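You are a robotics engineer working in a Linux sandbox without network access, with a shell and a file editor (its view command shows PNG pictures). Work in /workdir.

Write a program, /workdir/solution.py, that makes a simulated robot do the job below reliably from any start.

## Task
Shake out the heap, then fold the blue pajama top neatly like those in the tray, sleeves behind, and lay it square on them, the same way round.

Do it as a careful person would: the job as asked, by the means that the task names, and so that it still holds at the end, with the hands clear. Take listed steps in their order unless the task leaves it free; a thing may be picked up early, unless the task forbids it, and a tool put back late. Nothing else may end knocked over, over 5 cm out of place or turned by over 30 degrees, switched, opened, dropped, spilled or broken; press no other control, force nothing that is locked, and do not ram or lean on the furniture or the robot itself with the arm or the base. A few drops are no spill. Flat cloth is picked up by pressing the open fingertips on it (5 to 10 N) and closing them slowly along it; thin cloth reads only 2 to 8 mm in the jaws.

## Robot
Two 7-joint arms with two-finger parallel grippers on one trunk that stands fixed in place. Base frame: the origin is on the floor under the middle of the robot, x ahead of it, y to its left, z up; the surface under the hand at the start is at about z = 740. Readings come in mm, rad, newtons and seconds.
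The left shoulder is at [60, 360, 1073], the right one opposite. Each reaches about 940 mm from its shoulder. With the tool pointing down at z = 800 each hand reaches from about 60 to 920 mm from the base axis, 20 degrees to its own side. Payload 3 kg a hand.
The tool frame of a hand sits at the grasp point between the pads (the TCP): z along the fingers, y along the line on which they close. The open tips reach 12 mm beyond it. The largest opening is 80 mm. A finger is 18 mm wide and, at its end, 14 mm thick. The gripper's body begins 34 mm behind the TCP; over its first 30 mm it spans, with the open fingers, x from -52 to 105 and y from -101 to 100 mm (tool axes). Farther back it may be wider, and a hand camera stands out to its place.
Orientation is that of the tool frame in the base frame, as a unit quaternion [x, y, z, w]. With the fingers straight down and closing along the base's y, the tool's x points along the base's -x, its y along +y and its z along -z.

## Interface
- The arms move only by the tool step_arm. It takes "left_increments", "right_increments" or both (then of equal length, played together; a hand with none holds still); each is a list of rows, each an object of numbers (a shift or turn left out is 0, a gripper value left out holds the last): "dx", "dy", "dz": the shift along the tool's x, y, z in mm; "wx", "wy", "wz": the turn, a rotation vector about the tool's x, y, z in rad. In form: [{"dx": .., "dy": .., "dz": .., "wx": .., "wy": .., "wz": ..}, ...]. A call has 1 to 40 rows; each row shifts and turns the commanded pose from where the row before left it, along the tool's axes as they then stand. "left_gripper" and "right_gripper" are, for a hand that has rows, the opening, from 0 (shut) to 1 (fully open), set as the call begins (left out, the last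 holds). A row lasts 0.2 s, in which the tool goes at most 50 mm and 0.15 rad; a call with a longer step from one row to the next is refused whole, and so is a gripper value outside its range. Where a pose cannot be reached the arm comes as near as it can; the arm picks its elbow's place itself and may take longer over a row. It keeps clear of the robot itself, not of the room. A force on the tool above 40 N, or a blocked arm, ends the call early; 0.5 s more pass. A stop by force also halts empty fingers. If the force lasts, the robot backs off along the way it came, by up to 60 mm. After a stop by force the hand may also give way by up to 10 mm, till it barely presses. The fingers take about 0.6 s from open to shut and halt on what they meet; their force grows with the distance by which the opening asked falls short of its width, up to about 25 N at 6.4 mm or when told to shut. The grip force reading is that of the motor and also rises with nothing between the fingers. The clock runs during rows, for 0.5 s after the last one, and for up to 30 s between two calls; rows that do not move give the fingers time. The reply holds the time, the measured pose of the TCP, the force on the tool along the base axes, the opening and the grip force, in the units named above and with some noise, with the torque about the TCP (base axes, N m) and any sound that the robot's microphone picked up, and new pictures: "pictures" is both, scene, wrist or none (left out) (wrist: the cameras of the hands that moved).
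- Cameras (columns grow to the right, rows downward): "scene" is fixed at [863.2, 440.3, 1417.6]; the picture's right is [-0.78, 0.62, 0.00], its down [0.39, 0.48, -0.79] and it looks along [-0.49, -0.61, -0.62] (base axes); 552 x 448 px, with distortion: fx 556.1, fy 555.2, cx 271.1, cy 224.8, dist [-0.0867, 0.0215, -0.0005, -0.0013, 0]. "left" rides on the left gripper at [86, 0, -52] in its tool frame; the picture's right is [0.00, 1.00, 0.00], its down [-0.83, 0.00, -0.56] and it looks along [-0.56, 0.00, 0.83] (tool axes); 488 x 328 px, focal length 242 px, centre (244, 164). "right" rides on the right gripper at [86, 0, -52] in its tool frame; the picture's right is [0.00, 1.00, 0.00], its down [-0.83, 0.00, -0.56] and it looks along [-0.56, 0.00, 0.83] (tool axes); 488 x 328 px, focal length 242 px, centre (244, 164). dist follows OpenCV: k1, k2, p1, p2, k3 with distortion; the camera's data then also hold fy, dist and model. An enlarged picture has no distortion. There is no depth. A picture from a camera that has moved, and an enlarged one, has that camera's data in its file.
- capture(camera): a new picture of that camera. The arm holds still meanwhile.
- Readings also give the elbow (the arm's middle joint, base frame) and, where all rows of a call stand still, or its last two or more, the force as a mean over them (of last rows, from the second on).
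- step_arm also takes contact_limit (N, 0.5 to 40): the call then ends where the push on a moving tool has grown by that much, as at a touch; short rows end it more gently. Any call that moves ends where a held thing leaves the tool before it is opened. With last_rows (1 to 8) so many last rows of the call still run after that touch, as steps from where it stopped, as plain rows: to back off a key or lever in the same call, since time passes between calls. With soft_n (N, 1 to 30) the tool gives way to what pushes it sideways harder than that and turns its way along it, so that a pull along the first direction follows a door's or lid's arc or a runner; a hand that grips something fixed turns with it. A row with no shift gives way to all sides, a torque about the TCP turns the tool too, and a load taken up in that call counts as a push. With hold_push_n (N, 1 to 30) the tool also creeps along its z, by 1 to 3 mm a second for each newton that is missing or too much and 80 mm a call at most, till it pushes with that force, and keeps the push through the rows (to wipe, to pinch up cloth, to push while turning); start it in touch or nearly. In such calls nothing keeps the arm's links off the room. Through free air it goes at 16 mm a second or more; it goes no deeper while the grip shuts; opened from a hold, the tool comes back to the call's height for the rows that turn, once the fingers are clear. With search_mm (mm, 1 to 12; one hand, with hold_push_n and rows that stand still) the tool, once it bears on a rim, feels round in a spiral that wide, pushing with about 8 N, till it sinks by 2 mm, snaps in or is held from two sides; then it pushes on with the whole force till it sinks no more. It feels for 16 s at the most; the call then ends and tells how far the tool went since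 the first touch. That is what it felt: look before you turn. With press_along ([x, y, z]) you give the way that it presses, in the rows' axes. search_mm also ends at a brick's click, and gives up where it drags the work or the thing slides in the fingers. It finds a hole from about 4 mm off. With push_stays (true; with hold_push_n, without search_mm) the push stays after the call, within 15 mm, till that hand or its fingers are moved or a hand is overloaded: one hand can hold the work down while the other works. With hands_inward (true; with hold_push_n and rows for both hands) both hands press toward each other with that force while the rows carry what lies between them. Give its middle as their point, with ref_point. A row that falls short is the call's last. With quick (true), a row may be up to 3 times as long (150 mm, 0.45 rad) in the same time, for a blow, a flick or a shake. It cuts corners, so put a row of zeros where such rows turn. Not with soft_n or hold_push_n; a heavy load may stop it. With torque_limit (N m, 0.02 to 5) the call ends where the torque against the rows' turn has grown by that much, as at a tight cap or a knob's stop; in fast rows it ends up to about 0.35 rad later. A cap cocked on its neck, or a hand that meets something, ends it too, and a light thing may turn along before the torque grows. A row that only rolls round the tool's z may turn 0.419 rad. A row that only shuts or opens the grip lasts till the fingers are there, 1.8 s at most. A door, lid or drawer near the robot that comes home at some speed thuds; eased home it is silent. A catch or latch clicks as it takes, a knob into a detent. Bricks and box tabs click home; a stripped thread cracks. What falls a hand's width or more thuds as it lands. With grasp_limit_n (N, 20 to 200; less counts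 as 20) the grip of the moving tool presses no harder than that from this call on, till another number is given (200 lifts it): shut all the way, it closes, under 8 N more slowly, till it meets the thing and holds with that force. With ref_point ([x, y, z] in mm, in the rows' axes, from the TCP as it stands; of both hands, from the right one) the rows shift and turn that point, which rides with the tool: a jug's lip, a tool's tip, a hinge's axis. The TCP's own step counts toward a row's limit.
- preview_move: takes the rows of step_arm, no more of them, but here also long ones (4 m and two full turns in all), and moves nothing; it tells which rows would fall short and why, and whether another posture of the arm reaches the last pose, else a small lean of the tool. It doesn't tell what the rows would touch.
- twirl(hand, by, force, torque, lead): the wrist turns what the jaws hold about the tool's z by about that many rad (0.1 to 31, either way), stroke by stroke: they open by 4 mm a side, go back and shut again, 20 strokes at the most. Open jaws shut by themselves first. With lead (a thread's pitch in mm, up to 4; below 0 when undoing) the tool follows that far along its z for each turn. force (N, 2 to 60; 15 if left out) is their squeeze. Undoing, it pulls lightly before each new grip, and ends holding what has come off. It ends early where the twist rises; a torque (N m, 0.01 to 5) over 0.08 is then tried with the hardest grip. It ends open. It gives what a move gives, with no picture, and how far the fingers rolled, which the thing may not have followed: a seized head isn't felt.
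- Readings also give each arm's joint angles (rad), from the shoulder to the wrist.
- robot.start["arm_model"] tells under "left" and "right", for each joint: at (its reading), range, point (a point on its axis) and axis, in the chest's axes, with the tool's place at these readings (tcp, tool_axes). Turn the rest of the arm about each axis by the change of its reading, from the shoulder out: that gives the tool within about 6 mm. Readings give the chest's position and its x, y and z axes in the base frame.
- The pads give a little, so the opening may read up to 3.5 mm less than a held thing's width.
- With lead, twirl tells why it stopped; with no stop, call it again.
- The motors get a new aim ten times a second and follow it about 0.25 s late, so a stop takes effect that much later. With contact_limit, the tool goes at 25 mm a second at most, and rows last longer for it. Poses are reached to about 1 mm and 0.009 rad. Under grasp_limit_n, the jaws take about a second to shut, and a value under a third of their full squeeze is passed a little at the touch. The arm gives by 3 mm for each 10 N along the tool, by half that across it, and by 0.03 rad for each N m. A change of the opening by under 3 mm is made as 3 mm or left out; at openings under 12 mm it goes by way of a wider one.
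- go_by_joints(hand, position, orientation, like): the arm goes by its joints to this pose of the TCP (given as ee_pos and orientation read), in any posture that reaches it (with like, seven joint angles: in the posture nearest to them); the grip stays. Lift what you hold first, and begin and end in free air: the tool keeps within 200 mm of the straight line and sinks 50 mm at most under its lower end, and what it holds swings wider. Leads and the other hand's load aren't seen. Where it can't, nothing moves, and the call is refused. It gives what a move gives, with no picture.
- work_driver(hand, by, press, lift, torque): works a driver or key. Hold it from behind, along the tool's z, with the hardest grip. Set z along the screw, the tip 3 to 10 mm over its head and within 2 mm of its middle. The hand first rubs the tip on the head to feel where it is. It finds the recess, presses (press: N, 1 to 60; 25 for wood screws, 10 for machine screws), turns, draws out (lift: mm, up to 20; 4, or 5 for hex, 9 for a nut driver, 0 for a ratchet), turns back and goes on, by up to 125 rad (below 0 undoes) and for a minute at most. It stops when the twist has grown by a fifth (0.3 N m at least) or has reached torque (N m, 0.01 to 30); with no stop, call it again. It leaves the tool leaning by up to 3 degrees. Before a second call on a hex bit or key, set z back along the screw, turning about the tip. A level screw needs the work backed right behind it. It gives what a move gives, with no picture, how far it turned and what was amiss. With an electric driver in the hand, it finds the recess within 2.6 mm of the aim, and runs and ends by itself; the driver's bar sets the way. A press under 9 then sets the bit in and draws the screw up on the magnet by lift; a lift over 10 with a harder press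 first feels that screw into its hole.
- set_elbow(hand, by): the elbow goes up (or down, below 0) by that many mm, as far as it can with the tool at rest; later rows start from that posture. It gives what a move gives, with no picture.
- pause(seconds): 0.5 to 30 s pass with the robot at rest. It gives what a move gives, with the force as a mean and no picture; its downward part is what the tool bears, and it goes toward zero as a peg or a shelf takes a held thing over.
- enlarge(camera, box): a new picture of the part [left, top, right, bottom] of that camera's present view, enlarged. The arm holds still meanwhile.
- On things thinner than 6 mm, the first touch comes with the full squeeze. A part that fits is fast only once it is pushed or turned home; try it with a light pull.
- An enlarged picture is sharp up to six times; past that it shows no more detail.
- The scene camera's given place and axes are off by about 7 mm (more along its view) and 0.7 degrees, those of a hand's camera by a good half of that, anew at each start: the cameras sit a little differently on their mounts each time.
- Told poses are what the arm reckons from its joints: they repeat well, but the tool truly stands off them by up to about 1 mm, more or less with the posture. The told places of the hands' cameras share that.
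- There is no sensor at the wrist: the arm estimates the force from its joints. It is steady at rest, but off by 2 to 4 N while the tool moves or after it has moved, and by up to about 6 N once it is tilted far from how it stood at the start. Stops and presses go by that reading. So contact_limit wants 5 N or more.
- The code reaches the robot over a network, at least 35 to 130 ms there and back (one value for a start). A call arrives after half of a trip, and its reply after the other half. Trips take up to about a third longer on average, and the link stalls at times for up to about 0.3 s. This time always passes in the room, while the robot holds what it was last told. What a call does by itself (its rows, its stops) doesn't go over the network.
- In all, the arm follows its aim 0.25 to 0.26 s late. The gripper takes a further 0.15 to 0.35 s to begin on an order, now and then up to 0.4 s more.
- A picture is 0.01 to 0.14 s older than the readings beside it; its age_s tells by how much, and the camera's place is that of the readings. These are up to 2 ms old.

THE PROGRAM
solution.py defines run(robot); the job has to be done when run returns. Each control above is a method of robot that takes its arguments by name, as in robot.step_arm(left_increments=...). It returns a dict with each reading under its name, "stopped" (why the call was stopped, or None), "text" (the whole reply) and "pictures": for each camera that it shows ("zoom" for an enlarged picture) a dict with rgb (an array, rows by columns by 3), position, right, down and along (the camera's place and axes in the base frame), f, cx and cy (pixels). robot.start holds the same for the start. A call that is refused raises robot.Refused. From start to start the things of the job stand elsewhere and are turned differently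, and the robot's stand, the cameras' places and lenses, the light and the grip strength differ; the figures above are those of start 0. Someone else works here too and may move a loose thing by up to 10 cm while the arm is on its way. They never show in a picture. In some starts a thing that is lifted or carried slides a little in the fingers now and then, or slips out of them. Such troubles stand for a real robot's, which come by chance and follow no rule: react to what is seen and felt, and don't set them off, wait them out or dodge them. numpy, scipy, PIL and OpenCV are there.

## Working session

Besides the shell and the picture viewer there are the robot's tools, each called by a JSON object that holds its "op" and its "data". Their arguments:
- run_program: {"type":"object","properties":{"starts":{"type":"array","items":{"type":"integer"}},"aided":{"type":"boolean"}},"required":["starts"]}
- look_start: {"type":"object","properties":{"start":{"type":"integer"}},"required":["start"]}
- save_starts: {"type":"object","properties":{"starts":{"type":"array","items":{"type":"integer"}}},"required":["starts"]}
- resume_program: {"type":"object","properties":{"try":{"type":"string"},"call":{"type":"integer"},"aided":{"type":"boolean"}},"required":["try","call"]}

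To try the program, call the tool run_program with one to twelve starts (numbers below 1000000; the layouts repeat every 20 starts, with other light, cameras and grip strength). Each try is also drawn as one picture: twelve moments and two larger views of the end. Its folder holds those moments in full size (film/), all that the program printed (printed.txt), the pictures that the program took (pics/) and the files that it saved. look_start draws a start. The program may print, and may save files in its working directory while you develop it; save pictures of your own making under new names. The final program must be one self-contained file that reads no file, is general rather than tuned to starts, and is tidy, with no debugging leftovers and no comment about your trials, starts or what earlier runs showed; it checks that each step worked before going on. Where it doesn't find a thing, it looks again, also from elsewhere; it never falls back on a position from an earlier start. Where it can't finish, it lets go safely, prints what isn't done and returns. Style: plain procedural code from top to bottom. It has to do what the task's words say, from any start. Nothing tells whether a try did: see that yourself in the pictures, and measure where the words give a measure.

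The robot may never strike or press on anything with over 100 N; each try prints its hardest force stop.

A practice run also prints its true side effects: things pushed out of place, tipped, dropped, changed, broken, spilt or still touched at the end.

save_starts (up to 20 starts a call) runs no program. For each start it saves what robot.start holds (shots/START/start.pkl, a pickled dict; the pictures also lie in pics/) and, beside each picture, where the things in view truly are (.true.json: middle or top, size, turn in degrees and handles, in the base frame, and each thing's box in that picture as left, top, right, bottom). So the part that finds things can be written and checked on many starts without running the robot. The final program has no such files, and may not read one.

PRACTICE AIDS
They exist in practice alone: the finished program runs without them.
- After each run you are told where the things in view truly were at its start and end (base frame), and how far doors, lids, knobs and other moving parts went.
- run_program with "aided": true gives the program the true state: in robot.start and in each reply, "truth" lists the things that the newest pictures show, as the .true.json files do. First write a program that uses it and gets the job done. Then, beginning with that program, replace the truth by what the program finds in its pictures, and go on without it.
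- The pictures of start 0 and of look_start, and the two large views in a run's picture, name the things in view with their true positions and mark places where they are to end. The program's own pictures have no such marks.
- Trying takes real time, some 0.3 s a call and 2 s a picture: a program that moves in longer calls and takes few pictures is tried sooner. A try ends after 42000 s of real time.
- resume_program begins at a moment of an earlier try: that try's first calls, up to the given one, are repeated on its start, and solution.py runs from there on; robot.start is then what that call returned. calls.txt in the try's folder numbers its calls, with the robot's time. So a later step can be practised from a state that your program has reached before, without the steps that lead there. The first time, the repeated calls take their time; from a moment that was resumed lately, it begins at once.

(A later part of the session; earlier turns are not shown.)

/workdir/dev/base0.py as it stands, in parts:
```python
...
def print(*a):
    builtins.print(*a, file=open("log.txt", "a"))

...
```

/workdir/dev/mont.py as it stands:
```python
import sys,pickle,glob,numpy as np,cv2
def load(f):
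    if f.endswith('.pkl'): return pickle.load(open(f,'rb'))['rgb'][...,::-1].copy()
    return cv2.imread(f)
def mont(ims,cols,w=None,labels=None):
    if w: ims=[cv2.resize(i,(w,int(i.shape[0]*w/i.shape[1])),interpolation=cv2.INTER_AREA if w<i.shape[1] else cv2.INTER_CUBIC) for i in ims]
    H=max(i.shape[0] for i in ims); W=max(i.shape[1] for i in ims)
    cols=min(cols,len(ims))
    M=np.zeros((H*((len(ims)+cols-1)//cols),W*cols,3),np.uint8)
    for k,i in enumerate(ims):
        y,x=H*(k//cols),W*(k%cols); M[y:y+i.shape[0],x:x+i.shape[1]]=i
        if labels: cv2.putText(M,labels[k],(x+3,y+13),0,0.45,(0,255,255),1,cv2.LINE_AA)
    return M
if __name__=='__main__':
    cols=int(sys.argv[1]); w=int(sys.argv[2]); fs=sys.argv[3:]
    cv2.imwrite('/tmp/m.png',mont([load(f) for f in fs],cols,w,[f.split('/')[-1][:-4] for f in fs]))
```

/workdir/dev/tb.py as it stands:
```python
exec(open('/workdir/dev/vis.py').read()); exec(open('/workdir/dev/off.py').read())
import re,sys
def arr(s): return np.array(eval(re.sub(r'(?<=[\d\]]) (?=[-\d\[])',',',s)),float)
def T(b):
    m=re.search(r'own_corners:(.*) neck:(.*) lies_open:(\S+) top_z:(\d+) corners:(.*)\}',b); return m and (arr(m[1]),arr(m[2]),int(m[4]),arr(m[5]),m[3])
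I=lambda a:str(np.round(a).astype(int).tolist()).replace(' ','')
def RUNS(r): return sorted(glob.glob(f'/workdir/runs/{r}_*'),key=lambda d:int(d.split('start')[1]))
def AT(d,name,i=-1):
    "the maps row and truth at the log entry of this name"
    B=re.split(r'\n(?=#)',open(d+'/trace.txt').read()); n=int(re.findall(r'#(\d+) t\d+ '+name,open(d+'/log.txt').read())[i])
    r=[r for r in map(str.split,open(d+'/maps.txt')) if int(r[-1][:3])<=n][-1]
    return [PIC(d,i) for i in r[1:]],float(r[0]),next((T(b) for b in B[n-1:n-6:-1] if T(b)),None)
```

```bash
cd /workdir && cat dev/world.py dev/reh.py dev/sim.py dev/rp.py dev/fin.py
```

```text
# synthetic cloth states for rehearsing the arm motions (offline or in the air)
W = {}
def _cloth(poly):
    m = cv2.fillPoly(np.zeros(MAP_XY.shape[:2], np.uint8), [np.round((np.asarray(poly) - MAP_XY[0, 0]) / CELL)[:, ::-1].astype(np.int32)], 1) > 0
    d = ndimage.distance_transform_edt(m) - ndimage.distance_transform_edt(~m)
    return dict(mask=m, depth=(d * CELL).astype(np.float32), border=border(m), middle=MAP_XY[m].mean(0), print=m & False, whole=True, z=744)
def _shape(frame, lo=-999, hi=999, u0=0, u1=999):
    h = np.array([p for part in OUTLINE.values() for p in part], float); p = along_line(np.vstack([h, h[::-1] * [1, -1]]), 3)
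    t = np.clip(p[:, 0] - 100, 0, 999) / 315 * 17; p[:, 1] = np.clip(p[:, 1], lo - 3 + t, hi + 3 - t)
    return _cloth(to_base(frame, np.clip(p, [u0, -999], [u1, 999])))
_ps, _to = plan_spread, turn_over
def plan_spread(*a):
    g = _ps(*a); W.update(frame=g, lo=-208, hi=215); W["c"] = _shape(g, -208, 215); return g
def turn_over(robot, cloth, spots, radii, strokes, inward, opening, thickness):
    f = W["frame"]; W["frame"] = f = (f[0] - 12 * unit(inward), f[1]); d = round(wrap(inward - f[1]) / 90)
    if d == 1: W["lo"] = -88
    elif d == -1: W["hi"] = 88
    W["c"] = _shape(f, W["lo"], W["hi"], 0, 224 if abs(d) == 2 else 999); TAG("f%d" % d)
    return _to(robot, cloth, spots, radii, strokes, inward, opening, thickness)
def map_cloth(p, z): return W["c"]
def close_up(*a): return None
def mismatch(*a): return 0
def pile_strays(p): return False
def map_pile(p): return dict(W["pile"])
def red_patch(p, z): return outside(W["pile"], MAP_XY) < 0, True
def table_edge(p, s, d): return {180: [W["edge"], 0], 90: [0, W["left"]], -90: [0, W["pile"]["middle"][1] - 300]}[d]
EDGE = {0:180,1:236,10:274,12:176,14:178,16:328,19:276,2:276,3:228,4:326,7:182,8:270}
LEFT = {0:638,1:686,10:686,12:658,14:644,16:644,19:686,2:686,3:596,4:640,7:594,8:500}
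def rehearse(robot, k, m, h, heap, ang):
    m = np.array(m); W.update(pile=dict(frame=(m + 108 * unit(h), h + 181), length=216, width=174, top=787, middle=m, fill=.95), edge=EDGE.get(k, 50 * round((m[0] - 235) / 50) + 28), left=LEFT.get(k, 620))
    TAG("survey"); survey(robot)
    W["c"] = _cloth(to_base((np.array(heap), ang), [[122, 0], [60, 65], [-60, 65], [-122, 0], [-60, -65], [60, -65]]))
    cloth = look_at_cloth(robot, np.array([560, 0])); TAG("heap")
    near = shake_out_heap(robot, cloth, outer_tips(cloth, 0))
    frame = (near - [318, 0], 0.0); W["c"] = _shape(frame, -200, 200, 140); cloth = look_at_cloth(robot, near); TAG("spread")
    near = spread_by(robot, cloth, frame, [hem_corner(cloth, frame, side) for side in (1, -1)], [LENGTH - 15] * 2, 0)
    cloth = look_at_cloth(robot, near); W["laid"] = W["frame"]
    cloth, strip = fold_sides(robot, cloth, W["frame"]); cloth, packet = fold_hem(robot, cloth, strip); TAG("stack")
    SCENE["pile"] = look_at_pile(robot, m); look_at_cloth(robot, cloth["middle"]); lay_on_pile(robot, cloth, packet); TAG("end")
    W["c"] = _shape(SCENE["pile"]["frame"], -91, 91, 0, 224); smooth(robot, look_at_stack(robot)[1]); let_go_safely(robot); TAG("")
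def rehearse2(robot, k, m, h, heap, ang):
    m = np.array(m); W.update(pile=dict(frame=(m + 108 * unit(h), h + 181), length=216, width=174, top=787, middle=m, fill=.95), edge=EDGE.get(k, 50 * round((m[0] - 235) / 50) + 28), left=LEFT.get(k, 620))
    TAG("survey"); survey(robot); y = free_lane(); W["laid"] = (y, 0); global let_go; lg = let_go
    def let_go(robot, w, o): W["end"] = [pose_of(h)[:2] for h in w[0]]; lg(robot, w, o)
    for name, c in (("pile", _shape(SCENE["pile"]["frame"], -91, 91, 0, 224)), ("L", _shape((np.array([600, y + 300]), -70), -91, 91, 0, 224)), ("R", _shape((np.array([600, y]), -70), -91, 91, 0, 224))):
        W["c"] = c; cloth = look_at_cloth(robot, c["middle"]); TAG(name.lower() + "0")
        pass
        for i in (1, 2):
            cloth = look_at_cloth(robot, W["c"]["middle"]); TAG(name.lower() + str(i)); near = hang_out(robot, cloth); e = W["end"][0]
            W["c"] = _cloth(to_base((e, heading(near - e)), [[-20, 0], [250, 90], [490, 0], [250, -90]]))
        cloth = look_at_cloth(robot, near); TAG(name.lower() + "3")
        if shake_out_heap(robot, cloth, outer_tips(cloth, 0)) is None: S["o"] += " NO3" + name
    let_go = lg; TAG("")
import os
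if os.environ.get("R2"): rehearse = rehearse2
import sys,json
exec(open('/workdir/dev/off.py').read()); exec(open('/workdir/dev/sim.py').read()); exec(open('/workdir/dev/world.py').read())
exec(open('/workdir/dev/P.py').read()); P.update(BASE)
def heap_of(k):
    for f in glob.glob(f'/workdir/shots/{k}/pics/*.true.json'):
        for b in json.load(open(f))['things']:
            if b['name'].startswith('blue'): c=np.array(b['own_corners'])[2:,:2]; return c.mean(0),heading(c[0]-c[1])
S={}
def note(*a):
    if a[0]=='plan': S['w']=' %.1f@%d,%d'%(a[1],*a[2]) if a[1]>1.5 else ''
    if len(sys.argv)>2: print(*[np.round(x,1).tolist() if isinstance(x,np.ndarray) else x for x in a][:4] if a[0]=='plan' else '',end='\n' if a[0]=='plan' else '')
def TAG(t):
    m=r.reset()
    if S.get('t') and (bad(m) or S.get('w') or '/' in S['t'] and S['t'][-2:]!='/0'): S['o']+=' |%s%s %s'%(S['t'],S.get('w',''),bad(m))
    S.update(t=t,w='')
for k in map(int,sys.argv[1].split(',')):
    SCENE.clear(); W.clear(); r=Sim(k); S.update(o='',t='')
    try: rehearse(r,k,*LAY[k]['pile'],*heap_of(k))
    except (RuntimeError,TypeError) as e: TAG(''); S['o']+=' FAIL '+str(e)
    print(k,W.get('laid',[0,0])[0],W.get('laid',[0,0])[1],S['o'],flush=True)
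# offline minimum-norm arm simulator
import sys; sys.path.insert(0,'/workdir/dev')
import kin,pickle
def _rot(a,t):
    K=np.array([[0,-a[2],a[1]],[a[2],0,-a[0]],[-a[1],a[0],0]]); return np.eye(3)+np.sin(t)*K+(1-np.cos(t))*K@K
_M={h:(np.array(kin.AM[h]['point']+[kin.AM[h]['tcp']],float),np.array(kin.AM[h]['axis']+kin.AM[h]['tool_axes'],float),np.array(kin.AM[h]['at']),np.array(kin.AM[h]['range'])) for h in HANDS}
def FK(h,q):
    Pp,A,at,_=_M[h]; Pp=Pp.copy(); A=A.copy()
    for i in range(7):
        R=_rot(A[i],q[i]-at[i]); Pp[i+1:]=Pp[i]+(Pp[i+1:]-Pp[i])@R.T; A[i+1:]=A[i+1:]@R.T
    return Pp+[0,0,1073],A
def ik(h,q,pos,axes,n=6):
    q=q.copy()
    for _ in range(n):
        Pp,A=FK(h,q); e=np.r_[(pos-Pp[7])/1000,0.5*np.cross(A[7:],axes.T).sum(0)]
        if np.abs(e).max()<3e-4: break
        J=np.vstack([np.cross(A[:7],Pp[7]-Pp[:7]).T/1000,A[:7].T]); d=J.T@np.linalg.solve(J@J.T+1e-4*np.eye(6),e)
        q+=d*min(1,.15/np.abs(d).max())
    return q,np.linalg.norm(FK(h,q)[0][7]-pos)
def true_balls(h,q):
    Pp,A=FK(h,q); f=-A[4]*SIDE[h]
    return np.vstack([Pp[7]+HAND_BALLS[:,:3]@A[7:],Pp[4]+FOREARM_BALLS[:,:2]@np.array([-f,A[5]])])
def margins(Q):
    L,R=(true_balls(h,Q[h]) for h in HANDS); room=RADII+np.r_[36,36,32,15,15,36,41,30,48,0,58,0,30,30,0]
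    C=spatial.distance.cdist(L,R)-room-room[:,None]
    jl=np.array([np.minimum(Q[h]-_M[h][3][:,0],_M[h][3][:,1]-Q[h]) for h in HANDS])
    return dict(clear=C.min(),joint=100*jl.min(),q4=100*min(Q[h][3] for h in HANDS),wall=min(SCENE.get('left',500)-(L[:,1]+RADII).max(),(R[:,1]-RADII).min()-SCENE.get('right',-560)),
        low=min((L[:,2]-RADII).min(),(R[:,2]-RADII).min())-740,sw=-max(abs(kin.swivel(h,Q[h])) for h in HANDS))
def elbow_up(h,q):
    Pp,A=FK(h,q)
    for _ in range(60):
        s=kin.swivel(h,q)
        if abs(s)<2: break
        q=ik(h,q-np.sign(s)*.04*kin.null(h,q),Pp[7],A[7:].T)[0]
    return q
class Sim:
    Refused=KeyError
    def __init__(s,k=0):
        st=pickle.load(open(f'/workdir/shots/{k}/start.pkl','rb')); s.Q={h:np.array(st[h+'_joint angles']) for h in HANDS}; s.reset(); s.gap={h:80 for h in HANDS}; s.start=s.out(); NOW.update(s.start); s.rows=0
    def reset(s): m=getattr(s,'m',None); s.m={}; return m
    def out(s):
        o={'stopped':None,'text':'','pictures':{h:None for h in HANDS}}
        for h in HANDS:
            Pp,A=FK(h,s.Q[h]); o.update({h+'_ee_pos':Pp[7],h+'_orientation':Rotation.from_matrix(A[7:].T).as_quat(),h+'_joint angles':s.Q[h],h+'_contact_force':[0,0,7],h+'_elbow':Pp[3],h+'_finger_gap':s.gap[h]})
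        return o
    def log(s,**m):
        for k,v in {**margins(s.Q),**m}.items(): s.m[k]=min(s.m.get(k,1e9),v)
    def step_arm(s,**kw):
        cur={h:(lambda r:[r[0][7],r[1][7:].T])(FK(h,s.Q[h])) for h in HANDS if h+'_increments' in kw}
        n=len(kw[list(cur)[0]+'_increments']); assert 0<n<=40; s.rows+=n
        for h in cur:
            if h+'_gripper' in kw: s.gap[h]=max(3,80*kw[h+'_gripper'])
        for i in range(n):
            err=0
            for h,c in cur.items():
                v=np.array(list(kw[h+'_increments'][i].values())); assert kw.get('quick') or (np.linalg.norm(v[:3])<=50 and np.linalg.norm(v[3:])<=.15),v
                c[0]=c[0]+c[1]@v[:3]; c[1]=c[1]@Rotation.from_rotvec(v[3:]).as_matrix()
                s.Q[h],e=ik(h,s.Q[h],*c); err=max(err,e)
            tray=99
            for h,c in cur.items():
                f=c[0]+np.array([[x,sg*(s.gap[h]/2+14),14] for x in(-9,9) for sg in(1,-1)])@c[1].T; f=f[f[:,2]<758]
                if len(f) and 'pile' in W: tray=min(tray,outside(dict(W['pile'],middle=W['pile']['middle']-[0,5],length=280,width=240),f[:,:2]).min())
            s.log(err=-err,tray=tray)
            if len(sys.argv)>2 and bad(margins(s.Q)): NOW.update(s.out()); print('   ',S['t'],i,n,bad(margins(s.Q)),*[np.round(pose_of(h)).astype(int).tolist()+np.round(s.Q[h],1).tolist()+[round(kin.swivel(h,s.Q[h]))] for h in HANDS])
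            if kw.get('contact_limit') and len(cur)==2 and np.linalg.norm(cur['left'][0]-cur['right'][0])>440: break
        return s.out()
    def set_elbow(s,hand,by):
        s.Q[hand]=elbow_up(hand,s.Q[hand]); s.log(); s.m['el']=s.m.get('el',0)+1; return s.out()
    def capture(s,camera): return s.out()
    def go_by_joints(s,hand,**kw): return s.set_elbow(hand,0)
def ms(m): return ' '.join('%s%d'%(k[:2],v) for k,v in m.items())
def bad(m):
    lim=dict(tray=15,clear=10,joint=12,q4=85,wall=10,low=14,sw=-30,err=-2)
    return ' '.join('%s%d'%(k,v) for k,v in m.items() if v<lim.get(k,-1e9))
# replay helpers: plan from a clean run's pictures with the offline arm simulator
import sys
exec(open('/workdir/dev/tb.py').read()); exec(open('/workdir/dev/sim.py').read()); W={}; S={'t':''}
np.set_printoptions(suppress=True,linewidth=200,precision=1)
def note(*a): print(*[I(x) if isinstance(x,np.ndarray) else round(x,1) if isinstance(x,float) else {k:np.round(v,1).tolist() for k,v in x.items() if k in('length','width','excess','middle','top','edge','left','right')} if isinstance(x,dict) else x for x in a])
class Feed(Sim):
    def __init__(s,d,ids=None):
        super().__init__(int(d.split('start')[1])%20); s.d=d
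        s.ids=ids or sorted([f.split('/p')[-1][:-4] for f in glob.glob(d+'/p[0-9]*.pkl')],key=lambda i:(int(i[:-1]),i))
    def capture(s,camera): return dict(s.out(),pictures={camera:PIC(s.d,s.ids.pop(0))})
    def enlarge(s,camera,box): return dict(s.out(),pictures={'zoom':PIC(s.d,s.ids.pop(0))})
    def step_arm(s,**kw):
        o=super().step_arm(**kw)
        if kw.get('pictures')=='wrist': o['pictures']={h:PIC(s.d,s.ids.pop(0)) for h in HANDS}
        return o
    def skip(s,n): s.ids=[i for i in s.ids if int(i[:-1])>=n]
# fin.py run : measure the end state of clean runs from their last two pictures, against the pile's true rectangle
exec(open('/workdir/dev/tb.py').read()); import json
def load(f):
    p={k:np.array(v) if isinstance(v,list) else v for k,v in json.load(open(f)).items()}; p['rgb']=cv2.imread(f[:-4]+'png')[...,::-1].copy(); return p
ims=[];labs=[];out=''
for d in RUNS(sys.argv[1]):
    k=int(d.split('start')[1]); pics=[load(f) for f in sorted(glob.glob(d+'/pics/*.json'),key=lambda f:int(f.split('/')[-1].split('_')[0])) if 'true' not in f][-2:]
    m,h=LAY[k%20]['pile']; f=(m,h+180); c=map_cloth(pics,795); pk=measure_packet(c['mask'],f[1]); uv=to_frame(f,c['border'])
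    out+='%d %.0fx%.0f box%s excess %.0f fill %.2f turn %.0f print %d edges%s\n'%(k,pk['length'],pk['width'],I(np.ptp(to_frame(pk['frame'],c['border']),axis=0)),pk['excess'],pk['fill'],wrap(pk['frame'][1]-f[1]),area(c['print']),I(np.r_[-uv.min(0),uv.max(0)]-[114.5,94.5]*2))
    p=pics[-1]; XY=to_base(f,np.stack(np.meshgrid(np.arange(-145,145.),np.arange(-125,125.),indexing='ij'),-1)); q=project(p,np.dstack([XY,np.full(XY.shape[:2],800)])).astype(np.float32)
    im=cv2.remap(p['rgb'],q[...,0],q[...,1],cv2.INTER_CUBIC)[...,::-1]; im=np.clip(im*(200/np.median(im[80:220,60:180,0])),0,255).astype(np.uint8).copy(); cv2.rectangle(im,(125-94,145-114),(125+94,145+114),(255,255,255))
    ims.append(im); labs.append(str(k))
print(out); open(f'/workdir/dev/fin_{sys.argv[1]}.txt','w').write(out); cv2.imwrite(f'/workdir/dev/fin_{sys.argv[1]}.png',mont(ims,6,None,labs))
```

```bash
cd /workdir && cp -r src dev/src_019 && ls runs/017_start8 | head -30 && python3 - <<'E'
import re
for d in ['017_start8']:
    t=open(f'/workdir/runs/{d}/trace.txt').read().split('\n#')
    for b in t:
        L=b.split('\n')
        l=[x for x in L if x.startswith('    l ')]; r=[x for x in L if x.startswith('    r ')]
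        if l:
            el=re.search(r'el\[(.*)\]',l[0]).group(1); y=float(el.split()[1])
            if y>345: print(L[0][:60], re.search(r'l (\[.*?\])',l[0]).group(1), re.search(r'r (\[.*?\])',r[0]).group(1), 'el',el)
E
grep -h scene runs/01[78]_*/log.txt | sed -E 's/.*middle:/middle:/' 
```

```text
calls.txt
film.png
log.txt
maps.txt
p002r.pkl
p002r.png
p004r.pkl
p004r.png
p006r.pkl
p006r.png
p008l.pkl
p008l.png
p010l.pkl
p010l.png
p011r.pkl
p011r.png
p013l.pkl
p013l.png
p014r.pkl
p014r.png
p015z.pkl
p015z.png
p016z.pkl
p016z.png
p018l.pkl
p018l.png
p019r.pkl
p019r.png
p031l.pkl
p031l.png
#1 t3.2 r2 step_arm 13 {left_gripper:1.00 right_gripper:1.00 [480.0, 270.2, 1170.0] [500.2, -359.9, 1170.1] el 13 386 1395
3 t4.6 r3 step_arm 3 {left_gripper:1.00 right_gripper:1.00}  [479.8, 270.3, 1170.2] [533.6, -349.7, 1049.7] el 14 386 1395
5 t6.1 r5 step_arm 4 {left_gripper:1.00 right_gripper:1.00}  [479.9, 269.9, 1170.3] [533.9, -510.5, 1050.0] el 15 385 1395
7 t9.7 r7 step_arm 13 {left_gripper:1.00 right_gripper:1.00} [500.2, 279.2, 1169.7] [479.6, -268.7, 1169.2] el 125 351 1393
43 t69.4 r972 step_arm 6 {pictures:none left_gripper:0 right [503.3, 387.7, 1160.8] [268.1, 233.2, 1159.9] el 29 348 1398
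67 t107.7 r1594 step_arm 9 {left_gripper:0.40 right_gripper: [643.2, 256.0, 873.5] [742.0, 6.7, 872.8] el 265 363 1327
70 t109.9 r1613 step_arm 5 {} stop=None [643.6, 254.0, 758.9] [750.3, -2.6, 758.0] el 322 360 1268
71 t111.0 r1640 step_arm 2 {hold_push_n:7 left_gripper:0.40  [643.7, 253.7, 756.2] [751.2, -3.3, 756.3] el 324 361 1266
72 t116.6 r1820 step_arm 1 {hold_push_n:7 pictures:none left [643.7, 253.3, 756.4] [751.3, -3.2, 756.2] el 323 360 1266
88 t150.6 r2617 step_arm 24 {pictures:none left_gripper:0 ri [522.6, 228.8, 828.8] [416.2, 155.2, 829.0] el 255 401 1332
89 t151.7 r2646 set_elbow 0 {hand:left by:200} stop=None [522.5, 228.8, 828.3] [416.9, 154.6, 829.3] el 251 373 1337
90 t153.1 r2701 step_arm 3 {pictures:none left_gripper:0 rig [510.4, 248.7, 777.5] [404.5, 175.0, 776.2] el 278 369 1316
91 t158.7 r2917 step_arm 1 {pictures:none left_gripper:0.25  [510.5, 248.5, 777.6] [404.2, 175.0, 776.4] el 279 368 1315
92 t160.5 r2976 step_arm 6 {} stop=None [511.0, 284.1, 853.4] [371.8, 187.5, 853.6] el 227 367 1353
127 t218.4 r4414 step_arm 18 {left_gripper:1.00 right_grippe [481.2, 269.1, 1173.6] [472.4, -546.4, 1079.5] el 20 406 1394
129 t219.9 r4416 step_arm 4 {left_gripper:1.00 right_gripper [479.4, 269.2, 1169.7] [601.7, -439.5, 1081.2] el 20 406 1394
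131 t222.0 r4417 step_arm 2 {left_gripper:1.00 right_gripper [480.7, 271.0, 1170.3] [547.4, -493.6, 1079.6] el 20 406 1394
134 t224.9 r4444 step_arm 8 {right_gripper:0.97} stop=None [479.8, 270.6, 1169.9] [529.5, -502.7, 805.1] el 19 406 1394
135 t226.1 r4466 step_arm 3 {hold_push_n:6} stop=None [480.0, 270.4, 1169.9] [529.3, -502.5, 806.0] el 19 406 1394
136 t227.7 r4493 step_arm 5 {hold_push_n:6} stop=None [480.0, 270.4, 1169.9] [545.1, -484.8, 804.4] el 19 406 1394
137 t228.7 r4504 step_arm 2 {} stop=None [480.3, 270.2, 1169.9] [547.4, -483.8, 874.3] el 19 406 1394
138 t230.5 r4507 step_arm 6 {left_gripper:1.00 right_gripper [480.2, 270.6, 1169.8] [472.7, -545.3, 1080.2] el 18 407 1394
140 t232.8 r4510 step_arm 4 {left_gripper:1.00 right_gripper [479.7, 270.1, 1170.2] [600.2, -442.4, 1080.3] el 20 406 1394
142 t234.1 r4511 step_arm 2 {left_gripper:1.00 right_gripper [480.3, 270.6, 1170.3] [545.6, -493.3, 1080.2] el 20 406 1394
145 t236.3 r4513 step_arm 1 {left_gripper:0.62 right_gripper [480.5, 270.3, 1170.6] [546.9, -491.9, 1080.3] el 20 406 1394
146 t237.2 r4514 step_arm 1 {} stop=stopped in row 1 (left h [480.1, 278.8, 1170.0] [547.9, -502.3, 1080.0] el 17 408 1393
147 t238.0 r4514 step_arm 1 {left_gripper:0.62 right_gripper [479.6, 278.5, 1170.1] [548.0, -501.6, 1080.2] el 17 408 1393
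148 t239.4 r4515 step_arm 3 {} stop=None [480.0, 279.3, 1250.2] [548.5, -501.3, 1160.5] el 21 404 1394
middle:[431 -218] length:212 width:173 excess:4 fill:0.96 top:789} right:-498 edge:236 left:686}
middle:[533 -359] length:216 width:174 excess:4 fill:0.96 top:786} right:-639 edge:274 left:686}
middle:[378 -411] length:217 width:175 excess:5 fill:0.96 top:790} right:-691 edge:198 left:656}
middle:[452 -399] length:214 width:173 excess:2.74 fill:0.96 top:792} right:-679 edge:280 left:588}
middle:[510 -288] length:219 width:177 excess:4 fill:0.96 top:786} right:-568 edge:282 left:686}
middle:[549 -439] length:216 width:176 excess:2.81 fill:0.95 top:788} right:-719 edge:328 left:644}
middle:[461 -240] length:214 width:176 excess:4 fill:0.96 top:791} right:-520 edge:280 left:686}
middle:[421 -303] length:214 width:174 excess:6 fill:0.98 top:782} right:-583 edge:232 left:686}
middle:[482 -192] length:214 width:173 excess:3 fill:0.96 top:792} right:-472 edge:276 left:686}
middle:[535 -370] length:216 width:175 excess:5 fill:0.95 top:790} right:-650 edge:326 left:640}
middle:[381 -352] length:219 width:177 excess:3 fill:0.95 top:782} right:-632 edge:200 left:594}
middle:[478 -493] length:216 width:174 excess:4 fill:0.96 top:777} right:-773 edge:270 left:498}
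middle:[397 -376] length:218 width:175 excess:5 fill:0.96 top:788} edge:200 right:-656 left:638}
middle:[433 -301] length:215 width:174 excess:3 fill:0.96 top:785} edge:232 right:-581 left:678}
middle:[453 -400] length:214 width:173 excess:4 fill:0.96 top:792} edge:280 right:-680 left:588}
middle:[405 -433] length:216 width:174 excess:3 fill:0.96 top:788} edge:202 right:-713 left:642}
middle:[510 -287] length:216 width:175 excess:3 fill:0.96 top:791} edge:280 right:-567 left:686}
middle:[461 -240] length:215 width:172 excess:5 fill:0.97 top:793} edge:280 right:-520 left:686}
middle:[482 -191] length:214 width:173 excess:3 fill:0.96 top:792} edge:276 right:-471 left:686}
middle:[462 -347] length:215 width:174 excess:5 fill:0.96 top:790} edge:276 right:-627 left:686}
middle:[432 -450] length:215 width:174 excess:4 fill:0.96 top:787} edge:228 right:-730 left:594}
middle:[475 -359] length:217 width:174 excess:4 fill:0.96 top:789} edge:228 right:-639 left:586}
middle:[479 -322] length:215 width:174 excess:4 fill:0.96 top:791} edge:228 right:-602 left:686}
middle:[449 -349] length:217 width:175 excess:5 fill:0.96 top:792} edge:232 right:-629 left:640}
```

```bash
cd /workdir && cat dev/P.py dev/endshots.py dev/off.py dev/tb.py dev/story.py dev/top.py dev/tru.py dev/pk.py dev/lg.sh; grep -h "final\|slide" runs/017_*/log.txt | sed -E 's/frame:\[\[[^]]*\]//' | cut -c1-170 | head -40
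```

```text
BASE = dict(half=-1, taper=18, tv=24, pull=6, sin=14, op=32, stilt=0, hin=9, hv=20, hop=44, htilt=0, len=6, cst=0, hst=30, sink=4, tin=5, top=48, ptilt=0, end=20, stroke=20, sg=1.6, sr=0.4, redo=[], rounds=9, tries=3)
_las = look_at_stack
def look_at_stack(robot):
    r = _las(robot)
    pile = SCENE["pile"]; box = at_height(to_base((pile["middle"], pile["frame"][1]), [[u, v] for u in (-150, 150) for v in (-125, 125)]), 800)
    note("shots a", close_up(robot, "right", picture_over(robot, pile["middle"] + [10, 0], 1080), box)["id"])
    return r
import glob,time
P={}
exec("".join(open(f).read() for f in sorted(glob.glob('/workdir/src/[a-y]_*.py'))))
exec(open('/workdir/dev/lay.py').read())
def note(*a): pass
EDGE={0:176,12:168,14:174,16:322,19:272,2:272,3:224,4:322,7:170,8:266}
def setup(k):
    m,h=LAY[k]['pile']
    SCENE.update(pile=dict(frame=(m+108*unit(h),h+180),length=216,width=174,z=780,middle=m),edge=EDGE.get(k,m[0]-205),left=m[1]+1020,right=-max(abs(m[1])+200,480))
exec(open('/workdir/dev/vis.py').read()); exec(open('/workdir/dev/off.py').read())
import re,sys
def arr(s): return np.array(eval(re.sub(r'(?<=[\d\]]) (?=[-\d\[])',',',s)),float)
def T(b):
    m=re.search(r'own_corners:(.*) neck:(.*) lies_open:(\S+) top_z:(\d+) corners:(.*)\}',b); return m and (arr(m[1]),arr(m[2]),int(m[4]),arr(m[5]),m[3])
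I=lambda a:str(np.round(a).astype(int).tolist()).replace(' ','')
def RUNS(r): return sorted(glob.glob(f'/workdir/runs/{r}_*'),key=lambda d:int(d.split('start')[1]))
def AT(d,name,i=-1):
    "the maps row and truth at the log entry of this name"
    B=re.split(r'\n(?=#)',open(d+'/trace.txt').read()); n=int(re.findall(r'#(\d+) t\d+ '+name,open(d+'/log.txt').read())[i])
    r=[r for r in map(str.split,open(d+'/maps.txt')) if int(r[-1][:3])<=n][-1]
    return [PIC(d,i) for i in r[1:]],float(r[0]),next((T(b) for b in B[n-1:n-6:-1] if T(b)),None)
exec(open('/workdir/dev/tb.py').read())
for d in RUNS(sys.argv[1]):
    o=d.split('start')[1]+':'
    for l in open(d+'/log.txt'):
        n=l.split()[0]
        if m:=re.search(r' state \[\[.*?\] (\S+)\] (\d+) (\d+) (\S+) (\S+) (\S+) (\d) (\d) (\d)',l): o+=' [%s %dk%s %d%d%d]'%(n,int(m[2])/1000,'F'*(int(m[3])>1200),*[min(9,float(x)*10) for x in m.groups()[3:6]])
        elif ' spread ' in l: o+='S'
        elif m:=re.search(r'(MISHAP|EXC|PRINT The job) (.*)',l): o+=' !%s %s!'%(n,m[2][:70])
        elif 'FAULT' in l: o+=' FAULT'
        elif ' miss ' in l: o+=' miss'
        elif m:=re.search(r' (strip|packet) .*length:(\d+) width:(\d+) excess:(\S+)',l): o+=' %sx%s/%.0f'%(m[2],m[3],float(m[4]))
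        elif m:=re.search(r' final .*length:(\d+) width:(\d+) excess:(\S+).*off (.*)',l): o+=' =%sx%s/%.0f%s'%(m[1],m[2],float(m[3]),I(arr(m[4])))
        elif m:=re.search(r' plan (\S+)',l): o+=' noplan'*(float(m[1])>=9)
    print(o)
# top.py run [i,j,..] : states on the pile drawn in the pile's frame as the program measured it
exec(open('/workdir/dev/tb.py').read()); ims=[];labs=[]
sel=eval('[%s]'%sys.argv[2]) if len(sys.argv)>2 else [-1]
for d in RUNS(sys.argv[1]):
    log=open(d+'/log.txt').read(); M=re.findall(r'shots a (\S+)',log); k=int(d.split('start')[1])
    if not M: print(k,'none'); continue
    s=re.findall(r'pile:\{frame:\[\[.*?\] (\S+)\] middle:(\[.*?\])',log)[-1]; f=(arr(s[1]),LAY[k%20]['pile'][1]+180)
    for i in sel:
        p=PIC(d,M[min(i,len(M)-1)])
        XY=to_base(f,np.stack(np.meshgrid(np.arange(-140,150.),np.arange(-122,122.),indexing='ij'),-1)); q=project(p,np.dstack([XY,np.full(XY.shape[:2],800)])).astype(np.float32)
        im=cv2.remap(p['rgb'],q[...,0],q[...,1],cv2.INTER_LINEAR)[...,::-1]; im=np.clip(im*(200/np.median(im[80:220,60:180,0])),0,255).astype(np.uint8).copy(); cv2.rectangle(im,(122-94,140-114),(122+94,140+114),(255,255,255))
        ims.append(im); labs.append('%d:%d'%(k,i))
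    print(k,(re.search(r'tag:([^ }]*)',log) or '  ')[1],*['%sx%s e%s %s'%(a,b,c,I(arr(e))) if a else '>'+I(arr(g)[[0,1,3]]) for a,b,c,e,g in re.findall(r'final.*length:(\d+) width:(\d+) excess:(\S+).*off (\[.*?\])|slide \[.*?\] (\[.*?\])',log)],'miss' if 'miss' in log else '')
cv2.imwrite('/tmp/m.png',mont(ims,6,None,labs))
# tru.py run : true hem corners on the table, hanging and at the end; true final box in the pile's frame
exec(open('/workdir/dev/off.py').read())
import re,sys
def arr(s): return np.array(eval(re.sub(r'(?<=[\d\]]) (?=[-\d\[])',',',s)),float)
for d in sorted(glob.glob(f'/workdir/runs/{sys.argv[1]}_*'),key=lambda d:int(d.split('start')[1])):
    k=int(d.split('start')[1]); B=re.split(r'\n(?=#)',open(d+'/trace.txt').read()); log=open(d+'/log.txt').read(); o='%d %s'%(k,(re.search(r'tag:([^ }]*)',log) or '  ')[1])
    def T(b):
        m=re.search(r'own_corners:(.*) neck:(.*) lies.*top_z:(\d+) corners:(.*)\}',b); return m and (arr(m[1]),arr(m[2]),int(m[3]),arr(m[4]))
    m=re.findall(r'#(\d+) t\d+ packet \{frame:\[(\[.*?\]) (\S+)\].*length:(\d+) width:(\d+)',log)
    if m:
        m=m[-1]; f=(arr(m[1]),float(m[2])); t=T(B[int(m[0])-1]) or T(B[int(m[0])-3]); o+=' pk%sx%sx%d hem%s'%(m[3],m[4],t[2]-740,to_frame(f,t[0][:2,:2]).round().astype(int).tolist())
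    for b in [b for b in B if 'pictures:wrist' in b and T(b)][-1:]:
        l,r=[np.array(eval(x)) for x in re.findall(r'^\s+[lr] (\[.*?\]) F',b,re.M)]; f=((l+r)[:2]/2,heading(l-r)-90); t=T(b); p=np.vstack([t[0][:2],t[1]])
        o+=' hang%s'%np.c_[to_frame(f,p[:,:2]),l[2]-p[:,2]].round().astype(int).tolist()
    if 'final' in log:
        t=[T(b) for b in B if T(b)][-1]; mm,h=LAY[k%20]['pile']; f=(mm,h+180); c=to_frame(f,t[3][:,:2]); s=np.sort(c,0)
        o+=' END u%d,%d v%d,%d h%d neck%d hemv%s'%(-s[:2,0].mean()-114.5,s[2:,0].mean()-114.5,-s[:2,1].mean()-94.5,s[2:,1].mean()-94.5,t[2]-787,to_frame(f,t[1][:2])[1],to_frame(f,t[0][:2,:2])[:,1].round().astype(int).tolist())
    print(o.replace(', ',','))
# packets on the table
exec(open('/workdir/dev/tb.py').read())
ims=[];labs=[]
for d in sum(map(RUNS,sys.argv[1:]),[]):
    log=open(d+'/log.txt').read()
    if ' packet ' not in log: continue
    m=re.findall(r'#(\d+) t\d+ packet \{frame:\[(\[.*?\]) (\S+)\].*length:(\d+) width:(\d+)',log)[-1]; f=(arr(m[1]),float(m[2]))
    p,z,t=AT(d,'packet',-1); p=p[0]
    XY=to_base(f,np.stack(np.meshgrid(np.arange(-10,240.,1.15),np.arange(-105,105.,1.15),indexing='ij'),-1)); q=project(p,np.dstack([XY,np.full(XY.shape[:2],758)])).astype(np.float32)
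    im=cv2.remap(p['rgb'],q[...,0],q[...,1],cv2.INTER_LINEAR)[...,::-1]; ims.append(np.clip(im*(200/np.median(im[80:180,60:130,0])),0,255).astype(np.uint8).copy())
    B=re.split(r'\n(?=#)',open(d+'/trace.txt').read()); i=max(i for i in range(int(m[0])) if 'hold_push' in B[i])
    labs.append(d.split('start')[1]+' '+m[2]+' '+'/'.join(re.findall(r'gap (\S+)',B[i+1])))
cv2.imwrite('/tmp/k.png',mont(ims,6,None,labs))
for d in /workdir/runs/$1_*; do echo "== ${d##*start}"; grep -E "${2:-variant|strip|packet|final|SHORT|PRINT}|^[A-Za-z.]*(Error|Refused)" $d/log.txt | grep -v "^ " | sed -E 's/\} \{frame.*//; s/frame:\[\[[-0-9. ]*\] [-0-9.]*\] //; s/^#([0-9]+) t[0-9]+/\1/' | cut -c1-${3:-170}; done
#123 t190 final { -175] middle:[423 -216] length:235 width:185 excess:7 fill:0.95} 3268 off [-2.01 8 15 5]
#126 t191 slide [470 -212] [18 -2.98 0 0]
#134 t202 final { -175] middle:[431 -217] length:244 width:182 excess:7 fill:0.95} 3428 off [10 7 13 4]
#127 t211 final { 171] middle:[521 -350] length:233 width:168 excess:8 fill:0.97} 3052 off [-10 6 16 -9]
#130 t213 slide [567 -357] [16 -17 0 0]
#138 t224 final { 168] middle:[530 -357] length:241 width:166 excess:11 fill:0.97} 3180 off [1.13 1.42 13 -4]
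#125 t196 final { -151] middle:[362 -410] length:230 width:182 excess:4 fill:0.95} 3528 off [-10 10 16 -6]
#128 t198 slide [401 -388] [25 -10 0 0]
#136 t209 final { -154] middle:[380 -414] length:233 width:177 excess:7 fill:0.97} 3592 off [1.96 -4 6 7]
#126 t205 final { -173] middle:[444 -395] length:229 width:180 excess:6 fill:0.95} 3212 off [-8 7 12 -3]
#129 t207 slide [488 -390] [19 -9 0 0]
#137 t217 final { -173] middle:[452 -396] length:236 width:179 excess:6 fill:0.96} 3264 off [4 4 7 -0.57]
#143 t233 final { 159] middle:[508 -286] length:238 width:184 excess:13 fill:0.94} 3100 off [-2.57 13 13 2.61]
#146 t235 slide [553 -303] [11 -23 0 0]
#154 t245 final { 158] middle:[514 -292] length:242 width:178 excess:15 fill:0.97} 3124 off [7 8 10 6]
#125 t196 final { -156] middle:[539 -447] length:223 width:186 excess:3 fill:0.92} 3116 off [-10 4 13 6]
#128 t198 slide [577 -430] [17 7 0 0]
#136 t207 final { -156] middle:[548 -443] length:230 width:182 excess:4 fill:0.94} 3256 off [2.67 4 7 5]
#127 t202 final { -177] middle:[449 -221] length:231 width:189 excess:6 fill:0.94} 3228 off [-6 26 16 -10]
#130 t204 slide [495 -219] [18 -41 0 0]
#138 t215 final { 179] middle:[460 -235] length:239 width:190 excess:9 fill:0.96} 2972 off [4 14 10 6]
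#125 t192 final { 178] middle:[414 -310] length:218 width:175 excess:7 fill:0.96} 2988 off [-12 -8 6 8]
#128 t193 slide [453 -311] [18 15 0 0]
#136 t203 final { -180] middle:[428 -302] length:224 width:172 excess:6 fill:0.99} 3376 off [4 0.00 -6 -4]
#124 t213 final { -176] middle:[468 -193] length:231 width:192 excess:6 fill:0.94} 3244 off [-12 15 17 2.91]
#127 t214 slide [513 -190] [19 -12 0 0]
#135 t225 final { -176] middle:[478 -195] length:240 width:185 excess:8 fill:0.95} 3404 off [4 11 12 5]
#127 t208 final { 168] middle:[532 -368] length:225 width:194 excess:8 fill:0.93} 2788 off [-7 11 5 10]
#130 t210 slide [574 -377] [15 -14 0 0]
#138 t221 final { 167] middle:[538 -373] length:228 width:193 excess:6 fill:0.94} 2832 off [4 9 -0.38 11]
#125 t198 final { 160] middle:[373 -359] length:243 width:183 excess:8 fill:0.97} 3552 off [5 -5 16 20]
#128 t200 slide [421 -377] [25 25 0 0]
#136 t211 final { 167] middle:[388 -345] length:243 width:186 excess:8 fill:0.98} 3132 off [11 12 9 0.44]
#130 t220 final { -179] middle:[480 -503] length:237 width:177 excess:10 fill:0.95} 3412 off [8 -10 6 14]
#133 t222 slide [528 -502] [18 18 0 0]
#141 t233 final { -176] middle:[487 -499] length:244 width:170 excess:12 fill:0.97} 3284 off [16 0 4 4]
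```

```bash
cd /workdir && grep -A4 "^#146" runs/017_start8/trace.txt | cut -c1-400; cat dev/vis.py dev/lay.py | head -50; python3 - <<'E'
exec(open('/workdir/dev/tb.py').read())
ims=[cv2.imread(glob.glob(f'/workdir/shots/{k}/pics/*scene.png')[0]) for k in (1,8,17,19)]
cv2.imwrite('/tmp/m.png',mont(ims,2,None,['1','8','17','19']))
E
```

```text
#146 t237.2 r4514 step_arm 1 {} stop=stopped in row 1 (left hand): the arm was blocked; the commanded pose is now the measured one
    l [480.1, 278.8, 1170.0] F[-0.30 -0.40 0] gap 50.5 0.1 q[0.5, -0.4, -0.3, 2.2, -0.1, 1.3, -1.3] el[17 408 1393]
    r [547.9, -502.3, 1080.0] F[-0.20 -1.80 -0.30] gap 49.6 0.0 q[-0.0, 0.2, -0.2, 1.8, -0.1, 1.6, -0.2] el[188 -383 1373]
    ! the left forearm leant on something, up to 21 N
    ! stops so far: 1
import sys,pickle,glob,time; sys.path.insert(0,'/workdir/dev')
from mont import mont
for f in sorted(glob.glob('/workdir/src/[a-y]_*.py')): exec(open(f).read())
def L(f): return pickle.load(open(f,'rb'))
def px(xy): return np.round((np.asarray(xy)-MAP_XY[0,0])/CELL)[...,::-1].astype(np.int32)
def draw(pics,cloth=None,frame=None,z=745,pts=(),size=150,rects=(),mid=None):
    M=np.zeros((*MAP_XY.shape[:2],3),np.uint8)
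    for p in pics[::-1]:
        rgb,seen=top_view(p,z); M[seen]=np.clip(rgb[seen][:,::-1]*1.2,0,255)
    if cloth is not None and frame is not None and 0: cv2.polylines(M,[px(cloth['border'])],True,(255,255,255),1)
    if frame is not None:
        for part in OUTLINE.values():
            for s in (1,-1): cv2.polylines(M,[px(to_base(frame,np.array(part)*[1,s]))],False,(0,0,255),1)
    for r in rects:
        cv2.polylines(M,[px(to_base(r['frame'],np.array([[0,-.5],[0,.5],[1,.5],[1,-.5]])*[r['length'],r['width']]))],True,(0,255,0),1)
    for p in pts: cv2.circle(M,tuple(map(int,px(p[:2]))),3,(0,255,255),1)
    c=px(mid if mid is not None else (cloth['border'].min(0)+cloth['border'].max(0))/2); M=np.pad(M,((size,size),(size,size),(0,0)))
    return M[c[1]:c[1]+2*size,c[0]:c[0]+2*size]
def note(*a): print(*a)
def PIC(d,i):
    p=L(f'{d}/p{i}.pkl'); p['rgb']=cv2.imread(f'{d}/p{i}.png')[...,::-1].copy(); return p
import json,glob,numpy as np,pickle
LAY={}
for k in range(20):
    T={}
    for f in glob.glob(f'/workdir/shots/{k}/pics/*.true.json'):
        for b in json.load(open(f))['things']: T[b['name']]=b
    r=T.get('folded red pajama top') or T.get('valet tray')
    LAY[k]=dict(pile=(np.array(r['centre'][:2]),r['yaw']+90) if r else None,heap=np.array(T['blue pajama top']['centre'][:2]),others=[n for n in T if 'pajama' not in n and 'tray' not in n])
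```

View /tmp/m.png

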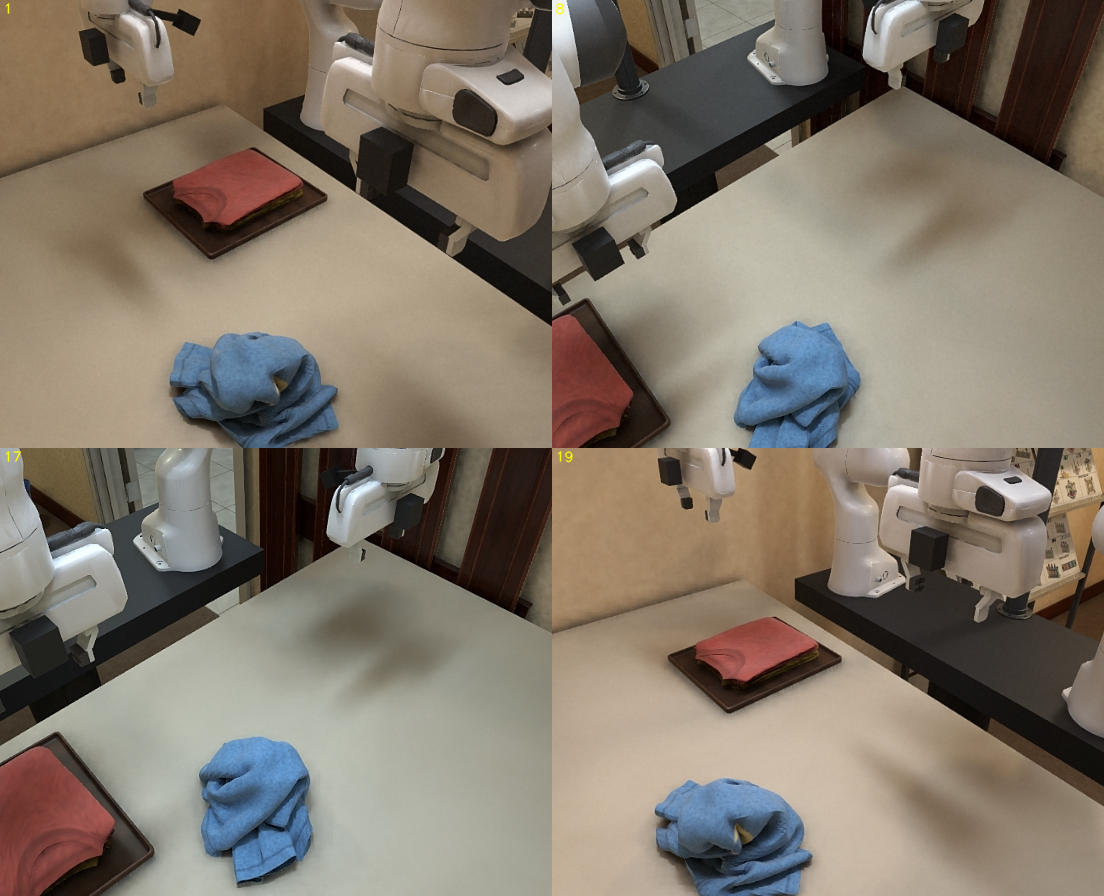

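```bash
cd /workdir && python3 - <<'E'
exec(open('/workdir/dev/tb.py').read())
for k,pxs in ((1,[(220,103),(10,162)]),(19,[(188,131),(10,180)]),(8,[(348,88),(540,190)])):
    p=L(f'/workdir/shots/{k}/start.pkl')['pictures']['scene']
    for u,v in pxs:
        r=np.array(p['along'])+(u-p['cx'])/p['f']*np.array(p['right'])+(v-p['cy'])/p['f']*np.array(p['down']); o=np.array(p['position'])
        print(k,I(o+r*(740-o[2])/r[2]))
import re
# extreme elbow readings and swivels in the dev runs
import kin
for d in RUNS('017')+RUNS('018'):
    t=open(d+'/trace.txt').read()
    l=np.array([arr(x) for x in re.findall(r'^    l .* el(\[.*\])',t,re.M)]); r=np.array([arr(x) for x in re.findall(r'^    r .* el(\[.*\])',t,re.M)])
    z=[float(m) for m in re.findall(r'2 \{hold_push_n:7.*\n    l \[\S+ \S+ (\S+)\]',t)]
    print(d[-11:],'left max',l[:,1].max(),'right min',r[:,1].min(),'set_elbow',t.count('set_elbow'),'leant',t.count('leant'),z)
E
```

```text
1 [261,-550,740]
1 [758,-587,740]
19 [272,-609,740]
19 [743,-613,740]
8 [297,480,740]
8 [786,488,740]
/017_start1 left max 414.0 right min -386.0 set_elbow 2 leant 0 [756.7, 755.0, 757.5, 755.7, 757.4, 757.3, 763.1, 762.4]
/017_start4 left max 428.0 right min -391.0 set_elbow 3 leant 0 [755.6, 755.8, 756.2, 756.3, 758.7, 763.1]
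/017_start7 left max 386.0 right min -439.0 set_elbow 2 leant 0 [755.7, 755.1, 756.3, 756.4, 755.7, 757.7, 757.6, 761.0, 760.7]
/017_start8 left max 408.0 right min -428.0 set_elbow 5 leant 3 [756.1, 755.2, 755.7, 756.2, 757.6, 757.1, 760.5, 760.0]
017_start10 left max 410.0 right min -437.0 set_elbow 3 leant 0 [754.8, 754.0, 755.4, 757.0, 756.6, 756.0, 755.6, 759.4, 757.4, 762.4]
017_start12 left max 402.0 right min -469.0 set_elbow 3 leant 0 [755.1, 755.0, 756.2, 755.8, 756.9, 757.0, 757.0, 759.5, 758.9]
017_start13 left max 392.0 right min -440.0 set_elbow 4 leant 0 [754.9, 755.2, 756.7, 756.0, 756.6, 756.2, 759.4, 759.3]
017_start15 left max 397.0 right min -417.0 set_elbow 4 leant 0 [756.3, 756.3, 756.6, 756.3, 757.8, 756.4, 758.2, 758.1, 762.8, 762.3]
017_start16 left max 430.0 right min -488.0 set_elbow 3 leant 0 [756.4, 755.6, 756.5, 756.4, 758.6, 758.5, 761.6, 759.8]
017_start17 left max 431.0 right min -398.0 set_elbow 5 leant 0 [755.2, 755.0, 754.9, 756.6, 755.5, 755.5, 757.8, 757.6, 758.9]
017_start18 left max 418.0 right min -384.0 set_elbow 3 leant 0 [756.5, 755.4, 757.3, 756.3, 757.0, 756.9, 760.1, 759.6]
017_start19 left max 401.0 right min -373.0 set_elbow 4 leant 0 [755.5, 755.8, 755.5, 756.0, 755.6, 756.7, 757.2, 759.9]
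/018_start0 left max 371.0 right min -433.0 set_elbow 5 leant 0 [755.6, 754.6, 754.3, 755.0, 755.5, 755.3, 758.3, 758.1, 761.6]
/018_start2 left max 436.0 right min -396.0 set_elbow 3 leant 0 [756.0, 756.1, 755.5, 755.6, 755.9, 756.3, 757.8, 757.7, 762.1]
/018_start3 left max 433.0 right min -439.0 set_elbow 6 leant 0 [755.8, 755.5, 753.1, 753.0, 755.0, 755.4, 756.1, 755.6, 758.2, 757.9, 762.6]
/018_start5 left max 449.0 right min -446.0 set_elbow 11 leant 0 [755.4, 755.2, 756.7, 755.6, 755.7, 755.3, 754.3, 754.0, 754.1, 1170.1, 755.7, 755.8, 759.4, 760.8, 754.4, 755.5, 758.3, 761.3, 754.3, 754.5, 755.9, 756.9, 758.4, 758.1, 763.2]
/018_start6 left max 383.0 right min -458.0 set_elbow 3 leant 0 [756.3, 755.8, 755.7, 756.7, 755.9, 758.5, 758.5, 762.3]
/018_start9 left max 381.0 right min -429.0 set_elbow 6 leant 0 [754.9, 755.5, 756.6, 756.0, 757.0, 755.3, 755.2, 758.0, 754.9, 756.5, 756.4, 758.5, 758.7, 761.8, 761.1]
018_start11 left max 385.0 right min -458.0 set_elbow 3 leant 0 [756.4, 755.6, 756.8, 757.3, 757.4, 762.0, 758.0, 1170.6, 1169.7, 756.0, 758.1, 1170.5, 1171.7, 1171.8, 755.6, 755.3, 755.7, 755.1, 756.5, 756.3]
018_start13 left max 423.0 right min -402.0 set_elbow 6 leant 0 [755.2, 755.3, 756.3, 755.8, 757.6, 757.5, 761.5, 1169.0, 1168.7, 754.1, 753.9, 756.0, 755.5, 756.5, 754.9, 757.5, 757.0, 762.1]
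018_start14 left max 373.0 right min -435.0 set_elbow 9 leant 0 [755.4, 755.4, 756.8, 756.2, 758.2, 758.3, 760.4, 755.5, 757.3, 757.0, 755.4, 756.9, 755.7, 754.8, 755.6, 754.3, 758.3, 757.0, 761.8]
018_start15 left max 423.0 right min -425.0 set_elbow 3 leant 0 [756.3, 755.9, 757.0, 756.1, 755.7, 758.2, 763.2, 755.5, 754.6, 758.5, 762.7, 762.9, 757.7]
018_start17 left max 465.0 right min -419.0 set_elbow 4 leant 0 [755.2, 754.9, 757.0, 756.6, 755.7, 757.5, 757.3, 757.3, 761.5, 761.3, 754.2, 753.7, 755.4, 759.5, 756.1, 755.7, 1170.0, 754.0, 756.0, 756.2, 755.1, 756.3, 758.5, 756.9, 754.0, 755.1, 754.6, 757.8, 754.2, 757.7, 757.7, 761.2]
018_start19 left max 448.0 right min -374.0 set_elbow 4 leant 0 [755.1, 755.4, 757.2, 755.8, 756.3, 756.1, 762.3, 1170.1, 1170.2, 757.0, 756.6, 755.3, 756.0, 757.8, 757.0, 754.7, 754.7, 763.1]
```

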